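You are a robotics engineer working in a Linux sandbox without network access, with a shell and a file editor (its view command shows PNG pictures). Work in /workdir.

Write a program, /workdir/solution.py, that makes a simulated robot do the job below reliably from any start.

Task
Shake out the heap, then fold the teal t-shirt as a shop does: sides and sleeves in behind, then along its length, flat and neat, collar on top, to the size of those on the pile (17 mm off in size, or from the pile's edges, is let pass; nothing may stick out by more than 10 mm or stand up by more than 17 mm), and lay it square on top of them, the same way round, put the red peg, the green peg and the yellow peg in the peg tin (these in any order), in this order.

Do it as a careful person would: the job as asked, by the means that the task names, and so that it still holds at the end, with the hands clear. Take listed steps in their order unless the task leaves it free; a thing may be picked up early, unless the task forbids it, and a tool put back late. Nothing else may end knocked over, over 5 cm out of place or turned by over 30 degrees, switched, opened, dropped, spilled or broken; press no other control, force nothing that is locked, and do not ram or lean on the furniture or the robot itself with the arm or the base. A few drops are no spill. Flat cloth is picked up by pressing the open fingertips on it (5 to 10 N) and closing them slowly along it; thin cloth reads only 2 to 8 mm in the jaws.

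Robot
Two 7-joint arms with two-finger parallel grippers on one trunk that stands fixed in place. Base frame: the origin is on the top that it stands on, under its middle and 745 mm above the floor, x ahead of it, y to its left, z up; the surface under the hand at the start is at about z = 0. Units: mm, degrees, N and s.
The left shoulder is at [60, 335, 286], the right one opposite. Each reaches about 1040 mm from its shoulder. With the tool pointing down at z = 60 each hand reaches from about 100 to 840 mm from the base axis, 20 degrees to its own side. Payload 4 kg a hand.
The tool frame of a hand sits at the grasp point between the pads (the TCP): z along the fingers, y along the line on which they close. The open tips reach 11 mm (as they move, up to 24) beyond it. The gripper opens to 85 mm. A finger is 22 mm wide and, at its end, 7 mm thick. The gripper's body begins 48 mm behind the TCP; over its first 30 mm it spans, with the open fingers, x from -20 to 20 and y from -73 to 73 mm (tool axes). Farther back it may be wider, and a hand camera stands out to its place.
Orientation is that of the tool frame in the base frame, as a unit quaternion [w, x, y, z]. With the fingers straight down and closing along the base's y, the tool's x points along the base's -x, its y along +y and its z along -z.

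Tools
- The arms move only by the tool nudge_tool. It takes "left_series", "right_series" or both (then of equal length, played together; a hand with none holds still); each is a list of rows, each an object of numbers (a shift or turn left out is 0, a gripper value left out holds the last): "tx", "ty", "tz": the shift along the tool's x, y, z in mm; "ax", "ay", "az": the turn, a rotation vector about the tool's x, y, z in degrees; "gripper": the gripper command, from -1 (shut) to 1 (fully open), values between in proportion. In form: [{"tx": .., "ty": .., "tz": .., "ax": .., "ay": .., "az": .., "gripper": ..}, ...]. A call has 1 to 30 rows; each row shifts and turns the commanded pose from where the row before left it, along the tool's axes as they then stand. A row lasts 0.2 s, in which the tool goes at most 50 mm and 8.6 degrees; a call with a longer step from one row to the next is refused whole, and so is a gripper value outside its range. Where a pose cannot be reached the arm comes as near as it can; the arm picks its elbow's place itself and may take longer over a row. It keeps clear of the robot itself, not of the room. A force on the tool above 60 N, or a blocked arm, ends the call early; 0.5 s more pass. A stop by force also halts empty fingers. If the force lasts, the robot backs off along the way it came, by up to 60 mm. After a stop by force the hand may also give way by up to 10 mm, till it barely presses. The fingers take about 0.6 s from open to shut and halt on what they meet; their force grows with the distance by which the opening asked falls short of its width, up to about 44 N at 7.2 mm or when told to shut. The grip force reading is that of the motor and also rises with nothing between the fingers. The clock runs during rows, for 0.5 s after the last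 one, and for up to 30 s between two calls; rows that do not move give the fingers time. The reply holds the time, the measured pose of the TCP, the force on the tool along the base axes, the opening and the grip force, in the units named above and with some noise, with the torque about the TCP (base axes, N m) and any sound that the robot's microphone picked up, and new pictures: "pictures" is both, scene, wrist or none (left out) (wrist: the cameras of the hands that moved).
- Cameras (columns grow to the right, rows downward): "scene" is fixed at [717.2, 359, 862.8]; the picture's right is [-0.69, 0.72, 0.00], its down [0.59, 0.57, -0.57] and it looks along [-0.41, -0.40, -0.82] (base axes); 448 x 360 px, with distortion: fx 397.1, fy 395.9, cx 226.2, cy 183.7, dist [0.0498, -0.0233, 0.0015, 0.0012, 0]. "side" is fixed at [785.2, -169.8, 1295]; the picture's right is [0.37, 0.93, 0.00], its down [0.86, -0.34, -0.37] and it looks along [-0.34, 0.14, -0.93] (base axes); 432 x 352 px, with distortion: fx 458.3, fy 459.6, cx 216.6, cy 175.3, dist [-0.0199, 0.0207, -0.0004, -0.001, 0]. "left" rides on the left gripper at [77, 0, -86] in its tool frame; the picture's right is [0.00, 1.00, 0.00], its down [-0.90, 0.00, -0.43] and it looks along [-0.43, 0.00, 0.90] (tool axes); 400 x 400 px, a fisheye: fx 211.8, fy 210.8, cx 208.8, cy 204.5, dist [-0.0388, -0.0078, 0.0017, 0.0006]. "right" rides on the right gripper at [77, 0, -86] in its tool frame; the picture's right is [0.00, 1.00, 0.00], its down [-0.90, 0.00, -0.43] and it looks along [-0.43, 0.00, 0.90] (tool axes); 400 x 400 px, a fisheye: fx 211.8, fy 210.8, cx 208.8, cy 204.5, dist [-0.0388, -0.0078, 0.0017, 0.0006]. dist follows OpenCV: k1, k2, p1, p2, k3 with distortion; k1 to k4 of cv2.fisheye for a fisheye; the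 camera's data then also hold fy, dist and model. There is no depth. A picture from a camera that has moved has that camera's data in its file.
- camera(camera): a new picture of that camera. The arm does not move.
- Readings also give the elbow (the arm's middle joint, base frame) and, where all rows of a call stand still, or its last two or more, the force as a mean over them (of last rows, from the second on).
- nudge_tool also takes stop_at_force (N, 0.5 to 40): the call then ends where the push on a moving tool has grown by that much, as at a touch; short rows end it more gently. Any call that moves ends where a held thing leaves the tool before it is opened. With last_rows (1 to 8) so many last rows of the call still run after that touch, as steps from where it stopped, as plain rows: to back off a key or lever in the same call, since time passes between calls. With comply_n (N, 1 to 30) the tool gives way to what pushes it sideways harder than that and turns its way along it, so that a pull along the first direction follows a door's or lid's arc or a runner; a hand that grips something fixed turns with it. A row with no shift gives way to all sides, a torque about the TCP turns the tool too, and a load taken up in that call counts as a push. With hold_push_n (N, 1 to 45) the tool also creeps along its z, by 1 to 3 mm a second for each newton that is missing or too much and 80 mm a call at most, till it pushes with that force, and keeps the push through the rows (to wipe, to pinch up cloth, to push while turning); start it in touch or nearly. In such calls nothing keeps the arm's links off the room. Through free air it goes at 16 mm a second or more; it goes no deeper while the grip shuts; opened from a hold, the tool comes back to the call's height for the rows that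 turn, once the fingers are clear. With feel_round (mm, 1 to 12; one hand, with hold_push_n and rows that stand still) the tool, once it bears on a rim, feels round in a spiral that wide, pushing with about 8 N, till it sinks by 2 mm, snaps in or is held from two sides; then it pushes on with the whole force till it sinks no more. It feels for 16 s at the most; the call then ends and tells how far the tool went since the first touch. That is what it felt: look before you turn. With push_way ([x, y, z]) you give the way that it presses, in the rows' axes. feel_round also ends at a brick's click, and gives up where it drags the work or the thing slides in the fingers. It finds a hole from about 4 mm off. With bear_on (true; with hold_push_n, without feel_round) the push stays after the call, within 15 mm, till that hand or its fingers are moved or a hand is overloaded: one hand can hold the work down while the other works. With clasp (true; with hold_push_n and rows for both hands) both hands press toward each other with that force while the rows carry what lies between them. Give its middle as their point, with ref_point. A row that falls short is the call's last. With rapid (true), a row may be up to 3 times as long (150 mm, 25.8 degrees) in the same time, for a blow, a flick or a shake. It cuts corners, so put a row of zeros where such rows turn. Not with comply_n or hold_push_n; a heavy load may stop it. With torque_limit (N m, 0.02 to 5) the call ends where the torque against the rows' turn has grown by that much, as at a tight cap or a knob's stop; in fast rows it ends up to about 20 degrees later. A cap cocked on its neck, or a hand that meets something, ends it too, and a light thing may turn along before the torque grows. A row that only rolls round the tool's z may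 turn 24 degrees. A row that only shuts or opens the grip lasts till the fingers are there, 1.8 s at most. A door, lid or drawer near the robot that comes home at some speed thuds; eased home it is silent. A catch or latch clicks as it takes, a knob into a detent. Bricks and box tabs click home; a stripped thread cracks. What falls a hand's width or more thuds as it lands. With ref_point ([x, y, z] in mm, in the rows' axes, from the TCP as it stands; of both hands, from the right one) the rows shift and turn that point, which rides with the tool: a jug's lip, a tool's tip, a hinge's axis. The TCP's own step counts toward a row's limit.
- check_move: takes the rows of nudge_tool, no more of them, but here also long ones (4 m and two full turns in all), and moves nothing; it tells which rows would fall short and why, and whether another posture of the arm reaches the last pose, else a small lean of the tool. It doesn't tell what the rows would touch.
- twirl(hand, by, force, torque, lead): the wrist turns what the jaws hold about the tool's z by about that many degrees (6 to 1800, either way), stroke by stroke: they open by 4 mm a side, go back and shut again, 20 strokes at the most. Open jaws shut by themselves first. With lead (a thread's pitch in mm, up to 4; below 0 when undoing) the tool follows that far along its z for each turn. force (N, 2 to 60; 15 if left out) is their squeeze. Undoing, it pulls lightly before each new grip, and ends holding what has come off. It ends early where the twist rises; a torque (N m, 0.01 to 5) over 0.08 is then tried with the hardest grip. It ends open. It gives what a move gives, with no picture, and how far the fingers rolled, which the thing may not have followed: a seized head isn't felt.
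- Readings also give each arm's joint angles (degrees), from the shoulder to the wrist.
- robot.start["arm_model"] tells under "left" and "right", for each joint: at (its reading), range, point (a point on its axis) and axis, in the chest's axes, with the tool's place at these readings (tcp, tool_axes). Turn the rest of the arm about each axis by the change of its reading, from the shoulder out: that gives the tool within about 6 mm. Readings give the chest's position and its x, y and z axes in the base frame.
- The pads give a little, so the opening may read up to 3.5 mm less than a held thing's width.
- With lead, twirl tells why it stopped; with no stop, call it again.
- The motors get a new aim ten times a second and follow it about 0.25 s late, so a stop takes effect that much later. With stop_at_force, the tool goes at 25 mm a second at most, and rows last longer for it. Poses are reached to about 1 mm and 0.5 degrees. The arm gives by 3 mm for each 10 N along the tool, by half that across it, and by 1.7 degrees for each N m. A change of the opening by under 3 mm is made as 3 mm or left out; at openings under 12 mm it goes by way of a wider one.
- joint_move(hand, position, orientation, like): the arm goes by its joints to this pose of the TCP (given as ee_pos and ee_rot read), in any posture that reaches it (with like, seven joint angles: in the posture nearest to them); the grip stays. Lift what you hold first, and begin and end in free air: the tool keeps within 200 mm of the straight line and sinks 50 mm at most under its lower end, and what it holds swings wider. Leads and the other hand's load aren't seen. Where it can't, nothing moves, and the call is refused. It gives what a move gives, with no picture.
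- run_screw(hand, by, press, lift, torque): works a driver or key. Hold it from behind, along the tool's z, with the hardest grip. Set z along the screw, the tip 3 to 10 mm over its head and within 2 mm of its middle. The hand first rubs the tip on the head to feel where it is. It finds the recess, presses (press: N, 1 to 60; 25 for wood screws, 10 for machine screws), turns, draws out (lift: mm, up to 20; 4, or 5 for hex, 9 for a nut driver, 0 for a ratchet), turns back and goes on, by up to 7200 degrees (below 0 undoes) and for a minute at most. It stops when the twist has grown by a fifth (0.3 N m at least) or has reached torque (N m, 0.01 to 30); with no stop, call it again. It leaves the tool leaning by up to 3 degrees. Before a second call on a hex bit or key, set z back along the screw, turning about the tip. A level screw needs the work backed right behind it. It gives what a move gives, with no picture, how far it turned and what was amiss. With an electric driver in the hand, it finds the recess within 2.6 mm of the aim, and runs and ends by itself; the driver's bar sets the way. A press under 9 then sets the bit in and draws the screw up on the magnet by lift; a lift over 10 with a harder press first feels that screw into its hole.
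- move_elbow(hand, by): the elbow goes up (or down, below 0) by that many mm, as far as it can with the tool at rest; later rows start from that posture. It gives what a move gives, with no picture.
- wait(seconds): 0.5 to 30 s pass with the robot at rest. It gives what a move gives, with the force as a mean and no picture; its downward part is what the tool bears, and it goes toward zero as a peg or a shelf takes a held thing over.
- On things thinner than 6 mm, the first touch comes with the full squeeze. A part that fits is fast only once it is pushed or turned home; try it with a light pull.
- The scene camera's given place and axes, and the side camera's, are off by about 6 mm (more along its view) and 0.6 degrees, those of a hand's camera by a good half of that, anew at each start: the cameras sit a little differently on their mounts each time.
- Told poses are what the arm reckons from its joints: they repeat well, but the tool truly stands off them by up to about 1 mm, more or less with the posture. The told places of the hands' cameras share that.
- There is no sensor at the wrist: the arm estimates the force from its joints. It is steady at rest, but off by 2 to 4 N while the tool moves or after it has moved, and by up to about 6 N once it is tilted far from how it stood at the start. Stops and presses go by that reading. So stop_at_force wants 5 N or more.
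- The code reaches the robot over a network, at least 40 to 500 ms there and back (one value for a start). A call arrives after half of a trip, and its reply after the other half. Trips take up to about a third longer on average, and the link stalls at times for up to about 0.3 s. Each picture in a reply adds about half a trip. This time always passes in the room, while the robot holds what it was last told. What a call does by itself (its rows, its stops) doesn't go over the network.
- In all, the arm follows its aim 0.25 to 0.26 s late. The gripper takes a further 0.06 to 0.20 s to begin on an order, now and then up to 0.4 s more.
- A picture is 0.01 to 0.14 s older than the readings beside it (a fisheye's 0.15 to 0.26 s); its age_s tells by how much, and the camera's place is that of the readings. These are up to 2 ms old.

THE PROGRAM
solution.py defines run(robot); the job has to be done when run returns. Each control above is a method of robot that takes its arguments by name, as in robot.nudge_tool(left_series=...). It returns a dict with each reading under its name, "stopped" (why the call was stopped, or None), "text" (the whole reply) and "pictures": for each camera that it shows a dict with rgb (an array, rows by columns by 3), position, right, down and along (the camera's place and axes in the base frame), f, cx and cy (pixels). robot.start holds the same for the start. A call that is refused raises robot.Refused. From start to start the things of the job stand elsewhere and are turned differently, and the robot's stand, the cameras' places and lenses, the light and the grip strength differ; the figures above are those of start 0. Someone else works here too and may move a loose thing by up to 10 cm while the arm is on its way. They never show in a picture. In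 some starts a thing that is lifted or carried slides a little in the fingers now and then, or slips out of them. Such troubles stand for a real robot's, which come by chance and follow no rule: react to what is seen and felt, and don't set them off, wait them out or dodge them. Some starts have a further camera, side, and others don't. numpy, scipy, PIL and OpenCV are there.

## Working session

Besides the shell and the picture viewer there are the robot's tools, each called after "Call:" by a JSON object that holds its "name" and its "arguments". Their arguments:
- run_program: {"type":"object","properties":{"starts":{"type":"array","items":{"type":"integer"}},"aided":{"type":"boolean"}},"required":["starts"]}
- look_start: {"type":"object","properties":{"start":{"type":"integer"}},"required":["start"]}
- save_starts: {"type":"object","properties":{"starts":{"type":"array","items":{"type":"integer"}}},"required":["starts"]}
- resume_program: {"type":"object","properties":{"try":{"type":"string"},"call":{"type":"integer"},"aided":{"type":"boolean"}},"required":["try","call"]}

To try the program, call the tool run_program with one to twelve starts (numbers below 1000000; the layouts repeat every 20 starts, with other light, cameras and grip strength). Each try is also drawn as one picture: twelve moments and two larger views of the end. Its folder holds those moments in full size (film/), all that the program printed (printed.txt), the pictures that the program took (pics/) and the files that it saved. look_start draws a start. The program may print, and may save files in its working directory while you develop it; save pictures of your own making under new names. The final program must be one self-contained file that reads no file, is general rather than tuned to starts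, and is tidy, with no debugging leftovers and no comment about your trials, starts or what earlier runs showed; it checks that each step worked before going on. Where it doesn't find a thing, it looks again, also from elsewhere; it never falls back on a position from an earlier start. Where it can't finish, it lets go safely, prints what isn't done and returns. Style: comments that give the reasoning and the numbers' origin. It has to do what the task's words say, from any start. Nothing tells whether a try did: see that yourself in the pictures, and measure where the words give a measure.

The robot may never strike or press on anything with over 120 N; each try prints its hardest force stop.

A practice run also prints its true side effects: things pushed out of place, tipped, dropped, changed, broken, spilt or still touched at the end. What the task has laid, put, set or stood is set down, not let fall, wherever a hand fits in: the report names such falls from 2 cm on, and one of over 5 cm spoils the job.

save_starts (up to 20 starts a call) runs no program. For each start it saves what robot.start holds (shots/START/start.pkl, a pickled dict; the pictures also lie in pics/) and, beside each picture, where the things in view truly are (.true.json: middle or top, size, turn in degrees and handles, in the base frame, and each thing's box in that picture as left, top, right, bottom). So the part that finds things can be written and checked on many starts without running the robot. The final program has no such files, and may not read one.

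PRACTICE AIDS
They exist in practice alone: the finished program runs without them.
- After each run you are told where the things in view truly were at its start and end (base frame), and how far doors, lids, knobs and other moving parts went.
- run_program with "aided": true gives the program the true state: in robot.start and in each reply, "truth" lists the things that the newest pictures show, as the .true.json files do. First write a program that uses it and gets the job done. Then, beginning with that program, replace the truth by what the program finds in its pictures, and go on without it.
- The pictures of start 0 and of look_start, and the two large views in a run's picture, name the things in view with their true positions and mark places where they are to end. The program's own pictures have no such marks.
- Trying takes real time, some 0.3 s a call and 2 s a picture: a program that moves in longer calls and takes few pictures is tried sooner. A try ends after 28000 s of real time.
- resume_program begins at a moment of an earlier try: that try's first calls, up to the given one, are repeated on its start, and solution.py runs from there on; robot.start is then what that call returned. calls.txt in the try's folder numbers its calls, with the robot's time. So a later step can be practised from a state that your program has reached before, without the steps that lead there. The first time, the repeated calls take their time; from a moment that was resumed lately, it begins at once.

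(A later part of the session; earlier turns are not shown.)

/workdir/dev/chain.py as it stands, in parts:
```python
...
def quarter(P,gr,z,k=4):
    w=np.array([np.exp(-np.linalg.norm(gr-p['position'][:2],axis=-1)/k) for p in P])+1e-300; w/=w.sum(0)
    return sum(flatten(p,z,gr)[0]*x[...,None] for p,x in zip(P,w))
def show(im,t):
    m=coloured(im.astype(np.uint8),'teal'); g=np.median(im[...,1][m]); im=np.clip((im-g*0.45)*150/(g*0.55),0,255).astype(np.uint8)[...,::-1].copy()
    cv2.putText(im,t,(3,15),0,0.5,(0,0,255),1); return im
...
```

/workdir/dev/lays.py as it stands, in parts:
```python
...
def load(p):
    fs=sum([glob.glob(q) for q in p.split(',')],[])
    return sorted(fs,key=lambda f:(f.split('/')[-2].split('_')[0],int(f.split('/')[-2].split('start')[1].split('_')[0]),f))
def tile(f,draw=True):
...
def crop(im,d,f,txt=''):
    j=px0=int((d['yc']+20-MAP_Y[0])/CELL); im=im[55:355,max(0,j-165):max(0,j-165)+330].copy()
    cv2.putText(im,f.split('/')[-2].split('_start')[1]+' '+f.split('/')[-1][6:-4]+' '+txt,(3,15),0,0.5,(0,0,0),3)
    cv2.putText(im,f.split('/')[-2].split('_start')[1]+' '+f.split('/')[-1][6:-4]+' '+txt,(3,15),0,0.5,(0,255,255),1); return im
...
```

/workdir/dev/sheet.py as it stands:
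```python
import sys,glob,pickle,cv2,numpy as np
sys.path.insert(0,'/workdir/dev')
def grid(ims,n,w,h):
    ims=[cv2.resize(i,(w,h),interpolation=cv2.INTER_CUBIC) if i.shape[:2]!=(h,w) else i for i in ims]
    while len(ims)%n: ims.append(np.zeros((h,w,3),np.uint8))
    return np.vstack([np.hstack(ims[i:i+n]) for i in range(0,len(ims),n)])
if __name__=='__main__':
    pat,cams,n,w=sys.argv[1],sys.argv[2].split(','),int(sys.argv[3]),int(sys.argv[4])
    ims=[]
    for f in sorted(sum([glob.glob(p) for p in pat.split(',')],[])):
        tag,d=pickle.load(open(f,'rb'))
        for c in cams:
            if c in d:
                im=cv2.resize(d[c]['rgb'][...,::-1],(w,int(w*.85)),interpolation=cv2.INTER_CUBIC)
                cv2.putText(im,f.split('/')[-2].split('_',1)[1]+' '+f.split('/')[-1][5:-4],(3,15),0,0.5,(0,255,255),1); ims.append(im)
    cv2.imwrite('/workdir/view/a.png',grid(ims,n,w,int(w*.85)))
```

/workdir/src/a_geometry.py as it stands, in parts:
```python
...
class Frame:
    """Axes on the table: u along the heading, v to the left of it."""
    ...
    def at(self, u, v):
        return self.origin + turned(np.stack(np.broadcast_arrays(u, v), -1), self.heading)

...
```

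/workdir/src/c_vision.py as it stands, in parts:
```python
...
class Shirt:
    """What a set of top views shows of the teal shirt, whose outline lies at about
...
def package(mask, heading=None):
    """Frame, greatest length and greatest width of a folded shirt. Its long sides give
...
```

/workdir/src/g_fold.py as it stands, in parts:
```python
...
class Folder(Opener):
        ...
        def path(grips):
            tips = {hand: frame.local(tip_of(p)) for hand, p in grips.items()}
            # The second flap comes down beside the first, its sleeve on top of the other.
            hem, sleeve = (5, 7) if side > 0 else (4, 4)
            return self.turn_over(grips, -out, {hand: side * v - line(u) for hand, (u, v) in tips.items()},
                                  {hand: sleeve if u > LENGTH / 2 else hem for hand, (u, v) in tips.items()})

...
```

Call:
{"name": "run_program", "arguments": {"starts": [120,121,122,123,124,126,128,129,130,131,134,138], "aided": true}}

```text
start 120: the program ran to its end; ended at 682 s after 219 calls; force stops 0; side effects: child tee is still touched; picture: runs/016_start120/film.png
truly, at the start (base frame, mm): teal t-shirt middle [410.0, 243.0, 35.0], its own corners (two of the hem, then the upper outer ends) [[417.0, 287.0, 1.0], [437.0, 237.0, 2.0], [420.0, 127.0, 1.0], [352.0, 282.0, 1.0]], the middle of its top edge [409.0, 213.0, 56.0], 18% lying open; red peg middle [557.0, -136.0, 16.0], turned 173.0 degrees; peg tin top [576.0, -224.0, 13.0], turned -176.0 degrees; green peg middle [584.0, -85.0, 16.0], turned 5.0 degrees; yellow peg middle [585.0, -21.0, 16.0], turned 154.0 degrees; peg tin middle [576.0, -224.0, 27.0], turned -176.0 degrees; peg board middle [570.0, -139.0, 5.0], turned 94.0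 degrees; folded pink t-shirt middle [295.0, -103.0, 40.0], turned 72.0 degrees; folded yellow t-shirt middle [289.0, -94.0, 19.0], turned 70.0 degrees; linen board middle [290.0, -98.0, 5.0], turned 71.0 degrees
truly, at the end (base frame, mm): teal t-shirt middle [306.0, -107.0, 62.0], its own corners (two of the hem, then the upper outer ends) [[213.0, -137.0, 54.0], [228.0, -40.0, 53.0], [271.0, -157.0, 65.0], [282.0, -54.0, 58.0]], the middle of its top edge [191.0, -59.0, 51.0], 28% lying open; red peg middle [557.0, -136.0, 16.0], turned 173.0 degrees; peg tin top [576.0, -224.0, 13.0], turned -176.0 degrees; green peg middle [584.0, -85.0, 16.0], turned 5.0 degrees; yellow peg middle [585.0, -21.0, 16.0], turned 154.0 degrees; folded pink t-shirt middle [295.0, -104.0, 40.0], turned 72.0 degrees; folded yellow t-shirt middle [289.0, -94.0, 19.0], turned 70.0 degrees; linen board middle [290.0, -98.0, 5.0], turned 71.0 degrees; peg board middle [570.0, -139.0, 5.0], turned 94.0 degrees; peg tin middle [576.0, -224.0, 27.0], turned -176.0 degrees; washing tray middle [236.0, 571.0, 30.0], turned 165.0 degrees
real 5432 .py", line 1877, in g
    if s.clock > V.get('limit', 9999): raise SystemError('sim time limit')
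                                       ^^^^^^^^^^^^^^^^^^^^^^^^^^^^^^^^^^^
SystemError: sim time limit

start 121: the program ran to its end; ended at 533 s after 194 calls; force stops 0; side effects: none; picture: runs/016_start121/film.png
truly, at the start (base frame, mm): teal t-shirt middle [463.0, -11.0, 32.0], its own corners (two of the hem, then the upper outer ends) [[384.0, -15.0, 1.0], [456.0, -6.0, 1.0], [512.0, -109.0, 1.0], [408.0, 66.0, 1.0]], the middle of its top edge [547.0, -33.0, 5.0], 21% lying open; red peg middle [609.0, -391.0, 16.0], turned -169.0 degrees; peg tin top [616.0, -482.0, 13.0], turned -173.0 degrees; green peg middle [599.0, -338.0, 16.0], turned -176.0 degrees; yellow peg middle [622.0, -251.0, 16.0], turned -85.0 degrees; folded pink t-shirt middle [351.0, -299.0, 40.0], turned 83.0 degrees; peg tin middle [616.0, -482.0, 27.0], turned -173.0 degrees; folded yellow t-shirt middle [342.0, -283.0, 19.0], turned 80.0 degrees; peg board middle [606.0, -397.0, 5.0], turned 97.0 degrees; linen board middle [345.0, -294.0, 5.0], turned 82.0 degrees
truly, at the end (base frame, mm): teal t-shirt middle [362.0, -288.0, 66.0], its own corners (two of the hem, then the upper outer ends) [[235.0, -264.0, 55.0], [269.0, -252.0, 68.0], [340.0, -299.0, 65.0], [360.0, -390.0, 55.0]], the middle of its top edge [256.0, -269.0, 73.0], 26% lying open; red peg middle [609.0, -391.0, 16.0], turned -169.0 degrees; peg tin top [616.0, -482.0, 13.0], turned -173.0 degrees; green peg middle [599.0, -338.0, 16.0], turned -176.0 degrees; yellow peg middle [622.0, -251.0, 16.0], turned -85.0 degrees; folded pink t-shirt middle [351.0, -299.0, 40.0], turned 83.0 degrees; folded yellow t-shirt middle [342.0, -283.0, 19.0], turned 80.0 degrees; linen board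 middle [345.0, -294.0, 5.0], turned 82.0 degrees; washing tray middle [299.0, 328.0, 30.0], turned -168.0 degrees; peg board middle [606.0, -397.0, 5.0], turned 97.0 degrees; peg tin middle [616.0, -482.0, 27.0], turned -173.0 degrees
real 4908

start 122: the program ran to its end; ended at 644 s after 223 calls; force stops 0; side effects: none; picture: runs/016_start122/film.png
truly, at the start (base frame, mm): teal t-shirt middle [457.0, -29.0, 32.0], its own corners (two of the hem, then the upper outer ends) [[536.0, -25.0, 1.0], [464.0, -34.0, 1.0], [408.0, 69.0, 1.0], [512.0, -106.0, 1.0]], the middle of its top edge [373.0, -7.0, 5.0], 21% lying open; red peg middle [611.0, -418.0, 16.0], turned 167.0 degrees; peg tin top [602.0, -492.0, 13.0], turned 174.0 degrees; green peg middle [609.0, -367.0, 16.0], turned 12.0 degrees; yellow peg middle [619.0, -294.0, 16.0], turned -6.0 degrees; folded pink t-shirt middle [338.0, -288.0, 40.0], turned 106.0 degrees; folded yellow t-shirt middle [325.0, -289.0, 19.0], turned 104.0 degrees; linen board middle [331.0, -287.0, 5.0], turned 105.0 degrees; peg tin middle [602.0, -492.0, 27.0], turned 174.0 degrees; peg board middle [611.0, -408.0, 5.0], turned 84.0 degrees
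truly, at the end (base frame, mm): teal t-shirt middle [350.0, -282.0, 66.0], its own corners (two of the hem, then the upper outer ends) [[279.0, -330.0, 52.0], [259.0, -262.0, 52.0], [322.0, -232.0, 61.0], [295.0, -347.0, 78.0]], the middle of its top edge [233.0, -293.0, 57.0], 26% lying open; red peg middle [611.0, -418.0, 16.0], turned 167.0 degrees; peg tin top [602.0, -492.0, 13.0], turned 174.0 degrees; green peg middle [609.0, -367.0, 16.0], turned 12.0 degrees; yellow peg middle [619.0, -294.0, 16.0], turned -6.0 degrees; folded pink t-shirt middle [338.0, -288.0, 40.0], turned 106.0 degrees; folded yellow t-shirt middle [325.0, -289.0, 19.0], turned 104.0 degrees; linen board middle [331.0, -287.0, 5.0], turned 105.0 degrees; washing tray middle [360.0, 347.0, 30.0], turned 179.0 degrees; peg board middle [611.0, -408.0, 5.0], turned 84.0 degrees; peg tin middle [602.0, -492.0, 27.0], turned 174.0 degrees
real 5641

start 123: the program ran to its end; ended at 685 s after 236 calls; force stops 0; side effects: child tee is still touched; picture: runs/016_start123/film.png
truly, at the start (base frame, mm): teal t-shirt middle [463.0, -11.0, 32.0], its own corners (two of the hem, then the upper outer ends) [[384.0, -16.0, 1.0], [456.0, -7.0, 1.0], [512.0, -109.0, 1.0], [408.0, 66.0, 1.0]], the middle of its top edge [547.0, -33.0, 5.0], 21% lying open; red peg middle [609.0, -374.0, 16.0], turned -176.0 degrees; peg tin top [633.0, -460.0, 13.0], turned -170.0 degrees; green peg middle [628.0, -321.0, 16.0], turned -2.0 degrees; yellow peg middle [601.0, -266.0, 16.0], turned 0.0 degrees; folded pink t-shirt middle [375.0, -356.0, 40.0], turned 95.0 degrees; folded yellow t-shirt middle [361.0, -352.0, 19.0], turned 92.0 degrees; linen board middle [368.0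, -353.0, 5.0], turned 94.0 degrees; peg tin middle [633.0, -460.0, 27.0], turned -170.0 degrees; peg board middle [605.0, -380.0, 5.0], turned 90.0 degrees
truly, at the end (base frame, mm): teal t-shirt middle [477.0, -6.0, 4.0], its own corners (two of the hem, then the upper outer ends) [[288.0, -207.0, 2.0], [224.0, 104.0, 8.0], [548.0, 178.0, 1.0], [622.0, -206.0, 10.0]], the middle of its top edge [663.0, 38.0, 7.0], 94% lying open; red peg middle [609.0, -374.0, 16.0], turned -176.0 degrees; peg tin top [633.0, -460.0, 13.0], turned -170.0 degrees; green peg middle [628.0, -321.0, 16.0], turned -2.0 degrees; yellow peg middle [601.0, -266.0, 16.0], turned 0.0 degrees; peg board middle [605.0, -380.0, 5.0], turned 90.0 degrees; washing tray middle [357.0, 336.0, 30.0], turned -167.0 degrees; peg tin middle [633.0, -460.0, 27.0], turned -170.0 degrees; folded pink t-shirt middle [375.0, -356.0, 40.0], turned 95.0 degrees; folded yellow t-shirt middle [362.0, -352.0, 19.0], turned 92.0 degrees; linen board middle [368.0, -353.0, 5.0], turned 94.0 degrees
real 5621 .py", line 1877, in g
    if s.clock > V.get('limit', 9999): raise SystemError('sim time limit')
                                       ^^^^^^^^^^^^^^^^^^^^^^^^^^^^^^^^^^^
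SystemError: sim time limit

start 124: the program ran to its end; ended at 680 s after 225 calls; force stops 0; side effects: child tee is still touched; picture: runs/016_start124/film.png
truly, at the start (base frame, mm): teal t-shirt middle [457.0, 21.0, 32.0], its own corners (two of the hem, then the upper outer ends) [[536.0, 25.0, 1.0], [464.0, 16.0, 1.0], [408.0, 119.0, 1.0], [512.0, -56.0, 1.0]], the middle of its top edge [373.0, 43.0, 5.0], 21% lying open; red peg middle [562.0, -381.0, 16.0], turned -15.0 degrees; peg tin top [578.0, -474.0, 13.0], turned 178.0 degrees; green peg middle [583.0, -329.0, 16.0], turned 175.0 degrees; yellow peg middle [580.0, -275.0, 16.0], turned -2.0 degrees; folded pink t-shirt middle [330.0, -308.0, 40.0], turned 73.0 degrees; folded yellow t-shirt middle [324.0, -298.0, 19.0], turned 71.0 degrees; linen board middle [325.0, -303.0, 5.0], turned 72.0 degrees; peg tin middle [578.0, -474.0, 27.0], turned 178.0 degrees; peg board middle [580.0, -389.0, 5.0], turned 88.0 degrees
truly, at the end (base frame, mm): teal t-shirt middle [443.0, 37.0, 273.0], its own corners (two of the hem, then the upper outer ends) [[431.0, 195.0, 480.0], [447.0, -117.0, 475.0], [447.0, -135.0, 126.0], [442.0, 212.0, 141.0]], the middle of its top edge [429.0, 39.0, 73.0], 11% lying open; red peg middle [562.0, -381.0, 16.0], turned -15.0 degrees; peg tin top [578.0, -474.0, 13.0], turned 178.0 degrees; green peg middle [583.0, -329.0, 16.0], turned 175.0 degrees; yellow peg middle [580.0, -275.0, 16.0], turned -2.0 degrees
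real 5495 .py", line 1877, in g
    if s.clock > V.get('limit', 9999): raise SystemError('sim time limit')
                                       ^^^^^^^^^^^^^^^^^^^^^^^^^^^^^^^^^^^
SystemError: sim time limit

start 126: the program ran to its end; ended at 654 s after 242 calls; force stops 0; side effects: none; picture: runs/016_start126/film.png
truly, at the start (base frame, mm): teal t-shirt middle [460.0, -7.0, 35.0], its own corners (two of the hem, then the upper outer ends) [[467.0, 37.0, 1.0], [487.0, -13.0, 2.0], [469.0, -123.0, 1.0], [402.0, 32.0, 1.0]], the middle of its top edge [459.0, -37.0, 56.0], 18% lying open; red peg middle [612.0, -413.0, 16.0], turned -178.0 degrees; peg tin top [605.0, -504.0, 13.0], turned 178.0 degrees; green peg middle [610.0, -359.0, 16.0], turned 175.0 degrees; yellow peg middle [639.0, -301.0, 16.0], turned 134.0 degrees; folded pink t-shirt middle [359.0, -281.0, 40.0], turned 95.0 degrees; folded yellow t-shirt middle [346.0, -276.0, 19.0], turned 92.0 degrees; linen board middle [352.0, -278.0, 5.0], turned 94.0 degrees; peg board middle [608.0, -419.0, 5.0], turned 88.0 degrees; peg tin middle [605.0, -504.0, 27.0], turned 178.0 degrees
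truly, at the end (base frame, mm): teal t-shirt middle [372.0, -277.0, 63.0], its own corners (two of the hem, then the upper outer ends) [[290.0, -322.0, 53.0], [280.0, -248.0, 55.0], [340.0, -256.0, 60.0], [326.0, -283.0, 69.0]], the middle of its top edge [252.0, -283.0, 52.0], 27% lying open; red peg middle [612.0, -413.0, 16.0], turned -178.0 degrees; peg tin top [605.0, -504.0, 13.0], turned 178.0 degrees; green peg middle [610.0, -359.0, 16.0], turned 175.0 degrees; yellow peg middle [639.0, -301.0, 16.0], turned 134.0 degrees; folded pink t-shirt middle [359.0, -281.0, 40.0], turned 95.0 degrees; folded yellow t-shirt middle [346.0, -276.0, 19.0], turned 92.0 degrees; linen board middle [352.0, -278.0, 5.0], turned 94.0 degrees; washing tray middle [271.0, 345.0, 30.0], turned -179.0 degrees; peg board middle [608.0, -419.0, 5.0], turned 88.0 degrees; peg tin middle [605.0, -504.0, 27.0], turned 178.0 degrees
truly, parts that move: pink box left front ear turns from 90 (shut) to 0 (open) degrees: -0 at the start, -0 to -0 on the way, -0 at the end; pink box inner wall turns from 90 (shut) to 0 (open) degrees: 0 at the start, 0 to 0 on the way, 0 at the end; pink box wall top turns from 90 (shut) to 0 (open) degrees: -0 at the start, -0 to -0 on the way, -0 at the end; pink box front wall turns from 90 (shut) to 0 (open) degrees: -0 at the start, -0 to -0 on the way, -0 at the end
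real 5505

start 128: the program ran to its end; ended at 682 s after 247 calls; force stops 0; side effects: child tee is still touched; picture: runs/016_start128/film.png
truly, at the start (base frame, mm): teal t-shirt middle [413.0, -61.0, 32.0], its own corners (two of the hem, then the upper outer ends) [[334.0, -66.0, 1.0], [406.0, -57.0, 1.0], [462.0, -159.0, 1.0], [358.0, 16.0, 1.0]], the middle of its top edge [497.0, -83.0, 5.0], 21% lying open; red peg middle [551.0, -447.0, 16.0], turned -176.0 degrees; peg tin top [547.0, -538.0, 13.0], turned 180.0 degrees; green peg middle [548.0, -393.0, 16.0], turned 177.0 degrees; yellow peg middle [525.0, -318.0, 16.0], turned -53.0 degrees; folded pink t-shirt middle [328.0, -353.0, 40.0], turned 89.0 degrees; folded yellow t-shirt middle [317.0, -342.0, 19.0], turned 86.0 degrees; peg tin middle [547.0, -538.0, 27.0], turned 180.0 degrees; peg board middle [547.0, -453.0, 5.0], turned 90.0 degrees; linen board middle [321.0, -349.0, 5.0], turned 87.0 degrees
truly, at the end (base frame, mm): teal t-shirt middle [388.0, -59.0, 318.0], its own corners (two of the hem, then the upper outer ends) [[391.0, -206.0, 89.0], [343.0, 78.0, 107.0], [389.0, 74.0, 473.0], [354.0, -227.0, 383.0]], the middle of its top edge [438.0, -71.0, 467.0], 16% lying open; red peg middle [551.0, -447.0, 16.0], turned -176.0 degrees; peg tin top [547.0, -538.0, 13.0], turned 180.0 degrees; green peg middle [548.0, -393.0, 16.0], turned 177.0 degrees; yellow peg middle [525.0, -318.0, 16.0], turned -53.0 degrees
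real 5792 .py", line 1877, in g
    if s.clock > V.get('limit', 9999): raise SystemError('sim time limit')
                                       ^^^^^^^^^^^^^^^^^^^^^^^^^^^^^^^^^^^
SystemError: sim time limit

start 129: the program ran to its end; ended at 682 s after 274 calls; force stops 0; side effects: child tee is still touched; picture: runs/016_start129/film.png
truly, at the start (base frame, mm): teal t-shirt middle [410.0, -83.0, 35.0], its own corners (two of the hem, then the upper outer ends) [[403.0, -127.0, 1.0], [383.0, -77.0, 2.0], [400.0, 33.0, 1.0], [468.0, -123.0, 1.0]], the middle of its top edge [411.0, -53.0, 56.0], 18% lying open; red peg middle [569.0, -461.0, 16.0], turned -172.0 degrees; peg tin top [572.0, -552.0, 13.0], turned -176.0 degrees; green peg middle [561.0, -408.0, 16.0], turned -179.0 degrees; yellow peg middle [568.0, -290.0, 7.0], turned -23.0 degrees; folded pink t-shirt middle [297.0, -429.0, 40.0], turned 88.0 degrees; folded yellow t-shirt middle [287.0, -418.0, 19.0], turned 85.0 degrees; linen board middle [290.0, -426.0, 5.0], turned 86.0 degrees; peg tin middle [572.0, -552.0, 27.0], turned -176.0 degrees; peg board middle [566.0, -468.0, 5.0], turned 94.0 degrees
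truly, at the end (base frame, mm): teal t-shirt middle [429.0, -7.0, 7.0], its own corners (two of the hem, then the upper outer ends) [[204.0, -50.0, 24.0], [206.0, 104.0, 4.0], [510.0, 80.0, 21.0], [522.0, -39.0, 5.0]], the middle of its top edge [627.0, -33.0, 2.0], 68% lying open; red peg middle [569.0, -461.0, 16.0], turned -172.0 degrees; peg tin top [572.0, -552.0, 13.0], turned -176.0 degrees; green peg middle [561.0, -408.0, 16.0], turned -179.0 degrees; yellow peg middle [568.0, -290.0, 7.0], turned -22.0 degrees; washing tray middle [284.0, 319.0, 30.0], turned 179.0 degrees
real 5839 .py", line 1877, in g
    if s.clock > V.get('limit', 9999): raise SystemError('sim time limit')
                                       ^^^^^^^^^^^^^^^^^^^^^^^^^^^^^^^^^^^
SystemError: sim time limit

start 130: the program ran to its end; ended at 567 s after 220 calls; force stops 0; side effects: none; picture: runs/016_start130/film.png
truly, at the start (base frame, mm): teal t-shirt middle [463.0, -61.0, 32.0], its own corners (two of the hem, then the upper outer ends) [[384.0, -66.0, 1.0], [456.0, -57.0, 1.0], [512.0, -159.0, 1.0], [408.0, 16.0, 1.0]], the middle of its top edge [547.0, -83.0, 5.0], 21% lying open; red peg middle [608.0, -442.0, 16.0], turned -172.0 degrees; peg tin top [611.0, -519.0, 13.0], turned 7.0 degrees; green peg middle [705.0, -354.0, 7.0], turned -86.0 degrees; yellow peg middle [618.0, -307.0, 16.0], turned 100.0 degrees; folded pink t-shirt middle [349.0, -452.0, 40.0], turned 112.0 degrees; folded yellow t-shirt middle [336.0, -449.0, 19.0], turned 109.0 degrees; linen board middle [342.0, -451.0, 5.0], turned 111.0 degrees; peg board middle [605.0, -449.0, 5.0], turned 94.0 degrees; peg tin middle [611.0, -519.0, 27.0], turned 7.0 degrees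; washing tray middle [322.0, 271.0, 30.0], turned 172.0 degrees
truly, at the end (base frame, mm): teal t-shirt middle [351.0, -451.0, 63.0], its own corners (two of the hem, then the upper outer ends) [[272.0, -498.0, 57.0], [246.0, -428.0, 52.0], [349.0, -473.0, 60.0], [357.0, -498.0, 70.0]], the middle of its top edge [237.0, -489.0, 50.0], 28% lying open; red peg middle [608.0, -442.0, 16.0], turned -172.0 degrees; peg tin top [611.0, -519.0, 13.0], turned 7.0 degrees; green peg middle [705.0, -354.0, 7.0], turned -86.0 degrees; yellow peg middle [616.0, -301.0, 15.0], turned 36.0 degrees; folded pink t-shirt middle [349.0, -452.0, 40.0], turned 112.0 degrees; folded yellow t-shirt middle [336.0, -449.0, 19.0], turned 109.0 degrees; linen board middle [342.0, -451.0, 5.0], turned 111.0 degrees; peg tin middle [611.0, -519.0, 27.0], turned 7.0 degrees; peg board middle [605.0, -449.0, 5.0], turned 94.0 degrees; washing tray middle [322.0, 271.0, 30.0], turned 172.0 degrees
real 4853

start 131: the program ran to its end; ended at 683 s after 241 calls; force stops 0; side effects: none; picture: runs/016_start131/film.png
truly, at the start (base frame, mm): teal t-shirt middle [463.0, -11.0, 32.0], its own corners (two of the hem, then the upper outer ends) [[384.0, -16.0, 1.0], [456.0, -7.0, 1.0], [512.0, -109.0, 1.0], [408.0, 66.0, 1.0]], the middle of its top edge [547.0, -33.0, 5.0], 21% lying open; red peg middle [613.0, -385.0, 16.0], turned -174.0 degrees; peg tin top [613.0, -476.0, 13.0], turned -178.0 degrees; green peg middle [660.0, -336.0, 16.0], turned -14.0 degrees; yellow peg middle [631.0, -235.0, 7.0], turned -178.0 degrees; folded pink t-shirt middle [334.0, -352.0, 40.0], turned 119.0 degrees; folded yellow t-shirt middle [322.0, -347.0, 19.0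], turned 116.0 degrees; linen board middle [326.0, -352.0, 5.0], turned 117.0 degrees; peg board middle [609.0, -391.0, 5.0], turned 92.0 degrees; peg tin middle [613.0, -476.0, 27.0], turned -178.0 degrees
truly, at the end (base frame, mm): teal t-shirt middle [542.0, 9.0, 13.0], its own corners (two of the hem, then the upper outer ends) [[653.0, 20.0, 5.0], [633.0, 68.0, 7.0], [552.0, -19.0, 16.0], [553.0, 23.0, 12.0]], the middle of its top edge [648.0, 18.0, 2.0], 26% lying open; red peg middle [613.0, -385.0, 16.0], turned -174.0 degrees; peg tin top [613.0, -476.0, 13.0], turned -178.0 degrees; green peg middle [660.0, -336.0, 16.0], turned -14.0 degrees; yellow peg middle [631.0, -235.0, 7.0], turned -178.0 degrees; folded pink t-shirt middle [334.0, -352.0, 40.0], turned 119.0 degrees; folded yellow t-shirt middle [322.0, -347.0, 19.0], turned 116.0 degrees; washing tray middle [286.0, 327.0, 30.0], turned -170.0 degrees; linen board middle [326.0, -352.0, 5.0], turned 117.0 degrees
truly, parts that move: pink box inner wall turns from 90 (shut) to 0 (open) degrees: 0 at the start, 0 to 0 on the way, 0 at the end
real 5524 .py", line 1877, in g
    if s.clock > V.get('limit', 9999): raise SystemError('sim time limit')
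                                       ^^^^^^^^^^^^^^^^^^^^^^^^^^^^^^^^^^^
SystemError: sim time limit

start 134: the program ran to its end; ended at 665 s after 251 calls; force stops 0; side effects: none; picture: runs/016_start134/film.png
truly, at the start (base frame, mm): teal t-shirt middle [457.0, -29.0, 32.0], its own corners (two of the hem, then the upper outer ends) [[536.0, -25.0, 1.0], [464.0, -34.0, 1.0], [408.0, 69.0, 1.0], [512.0, -106.0, 1.0]], the middle of its top edge [373.0, -7.0, 5.0], 21% lying open; red peg middle [557.0, -355.0, 16.0], turned 135.0 degrees; peg tin top [603.0, -470.0, 13.0], turned -179.0 degrees; green peg middle [665.0, -287.0, 16.0], turned -92.0 degrees; yellow peg middle [596.0, -271.0, 16.0], turned 1.0 degrees; folded pink t-shirt middle [360.0, -378.0, 40.0], turned 87.0 degrees; peg tin middle [603.0, -470.0, 27.0], turned -179.0 degrees; folded yellow t-shirt middle [350.0, -367.0, 19.0], turned 85.0 degrees; linen board middle [353.0, -374.0, 5.0], turned 86.0 degrees; peg board middle [601.0, -385.0, 5.0], turned 91.0 degrees
truly, at the end (base frame, mm): teal t-shirt middle [367.0, -378.0, 63.0], its own corners (two of the hem, then the upper outer ends) [[257.0, -390.0, 58.0], [283.0, -336.0, 59.0], [325.0, -332.0, 64.0], [355.0, -375.0, 66.0]], the middle of its top edge [259.0, -380.0, 63.0], 27% lying open; red peg middle [557.0, -355.0, 16.0], turned 135.0 degrees; peg tin top [603.0, -470.0, 13.0], turned -179.0 degrees; green peg middle [665.0, -287.0, 16.0], turned -92.0 degrees; yellow peg middle [596.0, -271.0, 16.0], turned 1.0 degrees; folded pink t-shirt middle [360.0, -378.0, 40.0], turned 88.0 degrees; folded yellow t-shirt middle [350.0, -367.0, 19.0], turned 85.0 degrees; linen board middle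 [353.0, -374.0, 5.0], turned 86.0 degrees; peg tin middle [603.0, -470.0, 27.0], turned -179.0 degrees; washing tray middle [349.0, 309.0, 30.0], turned -169.0 degrees; peg board middle [601.0, -385.0, 5.0], turned 91.0 degrees
real 5572

start 138: the program ran to its end; ended at 681 s after 240 calls; force stops 0; side effects: child tee is still touched; picture: runs/016_start138/film.png
truly, at the start (base frame, mm): teal t-shirt middle [407.0, -79.0, 32.0], its own corners (two of the hem, then the upper outer ends) [[486.0, -75.0, 1.0], [414.0, -84.0, 1.0], [358.0, 19.0, 1.0], [462.0, -156.0, 1.0]], the middle of its top edge [323.0, -57.0, 5.0], 21% lying open; red peg middle [622.0, -398.0, 16.0], turned 3.0 degrees; peg tin top [507.0, -486.0, 13.0], turned 91.0 degrees; green peg middle [557.0, -360.0, 16.0], turned 177.0 degrees; yellow peg middle [604.0, -307.0, 16.0], turned 17.0 degrees; peg tin middle [507.0, -486.0, 27.0], turned 91.0 degrees; peg board middle [557.0, -420.0, 5.0], turned 90.0 degrees; folded pink t-shirt middle [298.0, -416.0, 40.0], turned 98.0 degrees; folded yellow t-shirt middle [285.0, -416.0, 19.0], turned 96.0 degrees; linen board middle [291.0, -414.0, 5.0], turned 97.0 degrees
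truly, at the end (base frame, mm): teal t-shirt middle [524.0, -63.0, 13.0], its own corners (two of the hem, then the upper outer ends) [[626.0, -70.0, 7.0], [621.0, -36.0, 4.0], [502.0, -69.0, 19.0], [499.0, -63.0, 5.0]], the middle of its top edge [633.0, -54.0, 2.0], 23% lying open; red peg middle [622.0, -398.0, 16.0], turned 3.0 degrees; peg tin top [507.0, -486.0, 13.0], turned 91.0 degrees; green peg middle [557.0, -360.0, 16.0], turned 177.0 degrees; yellow peg middle [604.0, -307.0, 16.0], turned 17.0 degrees; peg board middle [557.0, -420.0, 5.0], turned 90.0 degrees; washing tray middle [290.0, 288.0, 30.0], turned -174.0 degrees; folded yellow t-shirt middle [285.0, -416.0, 19.0], turned 96.0 degrees; folded pink t-shirt middle [299.0, -416.0, 40.0], turned 98.0 degrees; linen board middle [291.0, -414.0, 5.0], turned 97.0 degrees; peg tin middle [507.0, -486.0, 27.0], turned 91.0 degrees
real 5752 .py", line 1877, in g
    if s.clock > V.get('limit', 9999): raise SystemError('sim time limit')
                                       ^^^^^^^^^^^^^^^^^^^^^^^^^^^^^^^^^^^
SystemError: sim time limit
```

```bash
cd /workdir; cat src/[a-z]_*.py > solution.py; for s in 120 121 122 123 124 126 128 129 130 131 134 138; do echo "--- $s"; python3 - $s <<'E'
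import sys,re
o=[]
for l in open(f'/workdir/runs/016_start{sys.argv[1]}/log.txt'):
    l=l.rstrip()
    if l.startswith('== '):
        n=l[3:]; o.append({'tip_pass':'t','hem_pass':'h','shoulder_pass':'s','abandon':'a','fold_side':'F','fold_length':'L','transfer':'T','fetch':'fetch','lay_across':'x','pat':'P','take_back':'BACK'}.get(n,n))
    elif l.startswith('INSPECT'): o.append(str([round(float(x)) for x in re.findall(r': (-?[\d.]+)',l)]).replace(' ',''))
    elif l.startswith('ledge'): o.append('l%d'%round(float(l.split()[1])))
    elif l.startswith('DEMAND'): o.append('d%d'%round(float(re.findall(r': (-?[\d.]+)',l)[0])))
    elif l.startswith('ATTEMPT'): o.append('@'+l.split()[-1]+'\n')
    elif l.startswith(('TROUBLE','TAKEBACK','Trying')): o.append('<'+l[:60].replace('Trying again: ','').replace('TROUBLE the shirt on the pile is amiss','AMISS')[:42]+'>')
print(' '+' '.join(o))
E
done
```

```text
--- 120
 t <a move stopped in row 1 (left hand): the h> a t t h x h s F F d7 L d-4 T l0 [8,8,3,20] P l0 [7,10,2,12] @413.3
 BACK T s a h s F F d8 L d2 T l4 [5,8,7,16] P
--- 121
 t h x h F F d10 L d-4 T l8 [9,11,8,18] T l7 [5,4,7,16] P l7 [6,4,7,10] @299.3
 BACK T s a h <the left hand got too little cloth> a s F F d-2 L d-5 T l24 [18,27,24,18] T l17 [27,34,22,22] <AMISS: size 27 mm, edges 34> @533.0
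 a
--- 122
 t h s F F d4 L d-5 T l0 [4,7,4,19] P l0 [4,7,4,12] @288.4
 BACK T s a t <a move stopped in row 4 (left hand): the h> a t t h s h F F d8 L d-5 T l0 [3,20,12,24] T l0 [3,16,4,20] <AMISS: size 3 mm, edges 16 > @643.4
 a
--- 123
 t h <the left hand got too little cloth> a h h x h s F F d4 L <the right hand got too little cloth> L d3 T l0 [9,8,5,19] P l0 [9,8,2,15] P l0 [9,8,4,14] P l0 [9,8,3,14] <AMISS: size 9 mm, edges 8 m> @480.4
 BACK T s a t t t h s
--- 124
 t h s h h h h F F d12 L d-4 T l11 [3,18,11,14] T l8 [7,11,8,14] P l8 [8,11,8,11] @469.2
 BACK T s a t t t h h <the right hand got too little cloth> a h x
--- 126
 t <the left hand got too little cloth> a t h x h s F F d5 L d-5 T l0 [10,13,5,18] P l0 [9,11,6,10] @320.5
 BACK T s a t t t h s F F d8 L d-4 T l4 [10,9,4,17] P l4 [11,9,4,12] @653.4
 a
--- 128
 t h h x h s F F d1 L d-6 T l0 [4,6,2,20] P l0 [4,6,3,13] @345.2
 BACK T s <TAKEBACK TROUBLE the left hand got too lit> a t <the left hand got too little cloth> a t t t t t t h h <the right hand got too little cloth> a h x h s
--- 129
 t t t t t t h s F F d6 L d-5 T l6 [8,12,6,16] P l6 [8,12,6,13] @410.7
 BACK T s <TAKEBACK TROUBLE the left hand got too lit> a t t t t t h x h s F F
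--- 130
 t h <the left hand got too little cloth> a h x h <the left hand got too little cloth> a h <the right hand got too little cloth> a t t h <the right hand got too little cloth> a h <the right hand got too little cloth> a h <the right hand got too little cloth> a h x t t h <the right hand got too little cloth> a h x h <the left hand got too little cloth> a h s F F d-2 L d-6 T l0 [11,10,4,17] P l0 [7,12,3,12] @566.8
 a
--- 131
 t h x h s F F d0 L d-4 T l0 [6,11,6,17] P l0 [2,12,6,9] @331.5
 BACK T s <TAKEBACK TROUBLE the right hand got too li> a t t t t t t h s F F d0 L d-5 T
--- 134
 t h s F F d12 L d-5 T l1 [14,12,3,21] T l5 [3,10,5,17] P l5 [2,12,5,12] @312.8
 BACK T s a t t t h s F F d4 L d-6 T l5 [6,18,5,26] T l5 [8,12,5,16] P l4 [6,10,5,10] @665.1
 a
--- 138
 t h s F F d1 L d-4 T l0 [6,7,3,20] P l0 [5,7,3,12] @296.8
 BACK T s <TAKEBACK TROUBLE the left hand got too lit> a t h t t t h h x h s F F d0 L d-2 T
```

```bash
cd /workdir; cat > /tmp/tb.py <<'E'
import sys
sys.path[:0]=['/workdir/dev']
from lays import *
ims=[]
for d in sorted(glob.glob('/workdir/runs/016_start*')):
    fs=sorted(glob.glob(d+'/snap_*.pkl'))
    for i,f in enumerate(fs):
        if f.endswith('_transfer.pkl'):
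            for g in fs[i:i+2]:
                dd,sh,im,px=tile(g); ims.append(crop(im,dd,g)[:,30:300])
cv2.imwrite('/workdir/view/a.png',grid(ims,8,243,270))
E
python3 /tmp/tb.py; grep -A12 "== take_back" runs/016_start128/log.txt | cut -c1-200 | tail -3;  for s in 120 121 122 123 124 126 128 129 131 134 138; do grep -A22 "== take_back" runs/016_start$s/log.txt | grep "pinch n8" | sed -n 2p | cut -c1-150; done
```

```text
   #130 3446/375.1 repose n0 L[391,81,400] w85.2 f[-2,-1,1] j[2,93,-36] e695 R[390,-189,400] w85.2 f[0,0,0] j[-5,91,-24] e704
SNAP 18 transfer {'corners': [[516,-145,18],[526,22,20],[325,37,14],[325,-139,9]],'top_z': 34,'own_corners': [[349,-51,3],[348,-12,10],[401,-95,9],[414,-18,28]],'lies_open': 0.27,'neck': [319,-32,2]}
package [420.  -49.8] -4.0 222.9 196.2
   #149 3952/453.9 pinch n8 L[309,300,31] w2.2 f[-2,1,9] j[-1,19,-27] e644 R[320,161,30] w2.5 f[-3,-1,7] j[16,48,-135] e550
   #126 3335/334.0 pinch n8 L[353,82,29] w2.4 f[-2,1,9] j[9,25,-126] e623 R[378,-56,28] w2.7 f[-1,-2,7] j[6,29,-114] e612
   #113 3101/322.1 pinch n8 L[348,92,28] w4.4 f[-2,0,8] j[16,26,-104] e622 R[348,-49,29] w6.0 f[-2,-2,9] j[-1,27,-138] e618
   #181 4450/523.8 pinch n8 L[357,50,29] w6.7 f[-2,1,8] j[0,28,-138] e616 R[359,-90,28] w5.9 f[-2,1,7] j[16,26,-102] e620
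   #165 4210/511.5 pinch n8 L[377,108,30] w4.4 f[-2,-1,12] j[5,25,-117] e624 R[366,-32,31] w4.8 f[-2,2,8] j[22,33,-112] e604
   #126 3349/354.6 pinch n8 L[364,96,29] w3.6 f[-2,0,10] j[-2,24,-134] e624 R[366,-45,28] w2.0 f[1,0,5] j[-1,29,-130] e612
   #133 3513/382.8 pinch n8 L[331,27,28] w0.0 f[0,-4,5] j[8,28,-123] e615 R[327,-114,27] w0.0 f[-2,0,6] j[2,19,-129] e633
   #176 4158/449.9 pinch n8 L[324,28,29] w0.0 f[-2,0,6] j[3,26,-127] e619 R[307,-111,29] w3.2 f[-1,1,9] j[1,18,-137] e637
   #124 3308/369.4 pinch n8 L[330,58,28] w2.0 f[-1,-1,6] j[2,24,-136] e623 R[343,-82,29] w0.0 f[-1,2,9] j[3,24,-122] e626
   #127 3190/348.5 pinch n8 L[366,30,28] w5.5 f[-2,-2,8] j[4,30,-136] e610 R[385,-109,28] w3.1 f[-2,-4,6] j[13,27,-102] e618
   #115 3203/334.8 pinch n8 L[300,2,27] w0.0 f[1,-1,4] j[3,27,-146] e615 R[322,-137,30] w1.7 f[-2,0,12] j[-7,18,-133] e638
```

View /workdir/view/a.png

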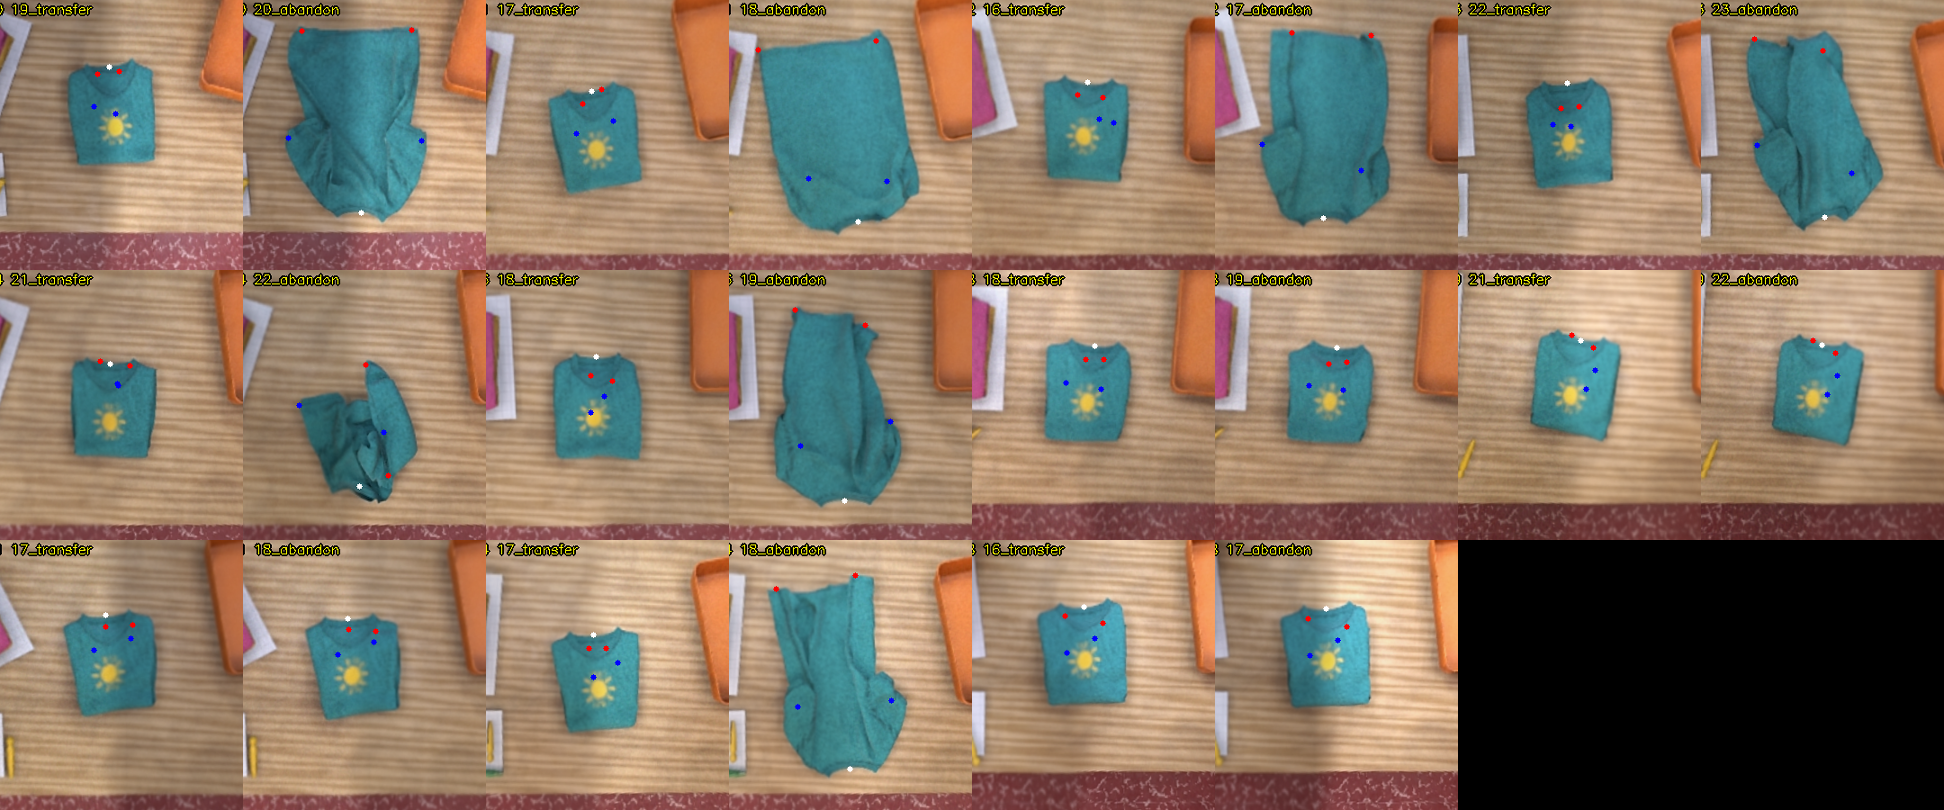

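```bash
cd /workdir; cat > /tmp/ch.py <<'E'
import sys
sys.path[:0]=['/workdir/dev']
from chain import *
ims=[];W=208
for d in sorted(glob.glob('/workdir/runs/016_start*')):
    fs=sorted(glob.glob(d+'/snap_*.pkl')); s=d.split('start')[1]
    for i,f in enumerate(fs[:-1]):
        if f.endswith('foldlength.pkl') and fs[i+1].endswith('_pile.pkl'):
            ld=lambda f:pickle.load(open(f,'rb'))
            S=ld([g for g in fs[:i] if g.endswith('foldside.pkl')][-1]); K=ld(f); LY=ld(fs[i+1])
            sh=Shirt(S['pictures'],8); fr,l,w=package(sh.mask,0)
            U,V=np.meshgrid(np.linspace(-230,230,300),np.linspace(130,-130,W),indexing='ij'); a=show(quarter(S['pictures'],fr.at(U,V),8),s+' '+f[-17:-15])
            sh=Shirt(K['pictures'],15); fr,l,w=package(sh.mask,fr.heading)
            U,V=np.meshgrid(np.linspace(-140,140,300),np.linspace(130,-130,W),indexing='ij')
            for im in (a,show(quarter(K['pictures'],fr.at(U,V),15),''),show(quarter(LY['pictures'],Frame(*LY['F']).at(-U,V),LY['size'][2]+18),'')):
                for v in (-93,93): im[::4,int(W/2+v*W/260)]=(0,0,255)
                ims.append(im)
cv2.imwrite('/workdir/view/a.png',grid(ims,12,160,230))
E
python3 /tmp/ch.py; grep -h "^edges" runs/016_start*/log.txt | awk 'NR%3!=1' | paste - - | head -24
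```

```text
edges 1 [76. 78. 79. 82. 83. 82. 82.]	edges -1 [87. 90. 89. 92. 89. 88. 84.]
edges 1 [66. 58. 71. 77. 80. 86. 91.]	edges -1 [100. 102.  97.  95.  90.  84.  77.]
edges 1 [86. 88. 88. 86. 86. 83. 84.]	edges -1 [78. 80. 82. 82. 82. 82. 84.]
edges 1 [79. 82. 85. 88. 88. 91. 95.]	edges -1 [82. 81. 82. 80. 92. 92. 78.]
edges 1 [86. 87. 89. 89. 87. 87. 85.]	edges -1 [80. 81. 83. 85. 85. 87. 85.]
edges 1 [81. 86. 86. 89. 84. 79. 75.]	edges -1 [81. 89. 88. 93. 90. 89. 87.]
edges 1 [76. 86. 85. 86. 85. 82. 84.]	edges -1 [88. 89. 87. 90. 91. 90. 88.]
edges 1 [79. 82. 84. 85. 86. 84. 84.]	edges -1 [81. 82. 82. 81. 80. 82. 81.]
edges 1 [ 85.  91.  97. 102. 100.  96.  88.]	edges -1 [77. 84. 86. 88. 89. 89. 88.]
edges 1 [87. 85. 84. 83. 84. 83. 82.]	edges -1 [78. 83. 82. 83. 84. 84. 84.]
edges 1 [84. 86. 82. 77. 81. 82. 78.]	edges -1 [82. 86. 88. 93. 93. 94. 94.]
edges 1 [75. 79. 80. 81. 83. 82. 80.]	edges -1 [88. 88. 88. 88. 87. 89. 86.]
edges -1 [78. 83. 86. 88. 89. 88. 88.]	edges 1 [70. 81. 86. 92. 91. 90. 88.]
edges -1 [75. 80. 83. 86. 86. 87. 89.]	edges 1 [97. 95. 90. 89. 90. 88. 87.]
edges -1 [79. 81. 83. 84. 83. 81. 81.]	edges 1 [86. 88. 87. 90. 92. 95. 98.]
edges -1 [85. 85. 84. 85. 83. 84. 85.]	edges 1 [72. 75. 78. 78. 79. 79. 82.]
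edges -1 [78. 81. 84. 82. 83. 85. 86.]	edges 1 [83. 89. 90. 90. 87. 86. 84.]
edges -1 [82. 82. 87. 90. 91. 91. 91.]	edges 1 [80. 82. 85. 88. 86. 85. 81.]
edges -1 [79. 80. 86. 88. 89. 91. 92.]	edges 1 [90. 92. 90. 91. 87. 85. 82.]
```

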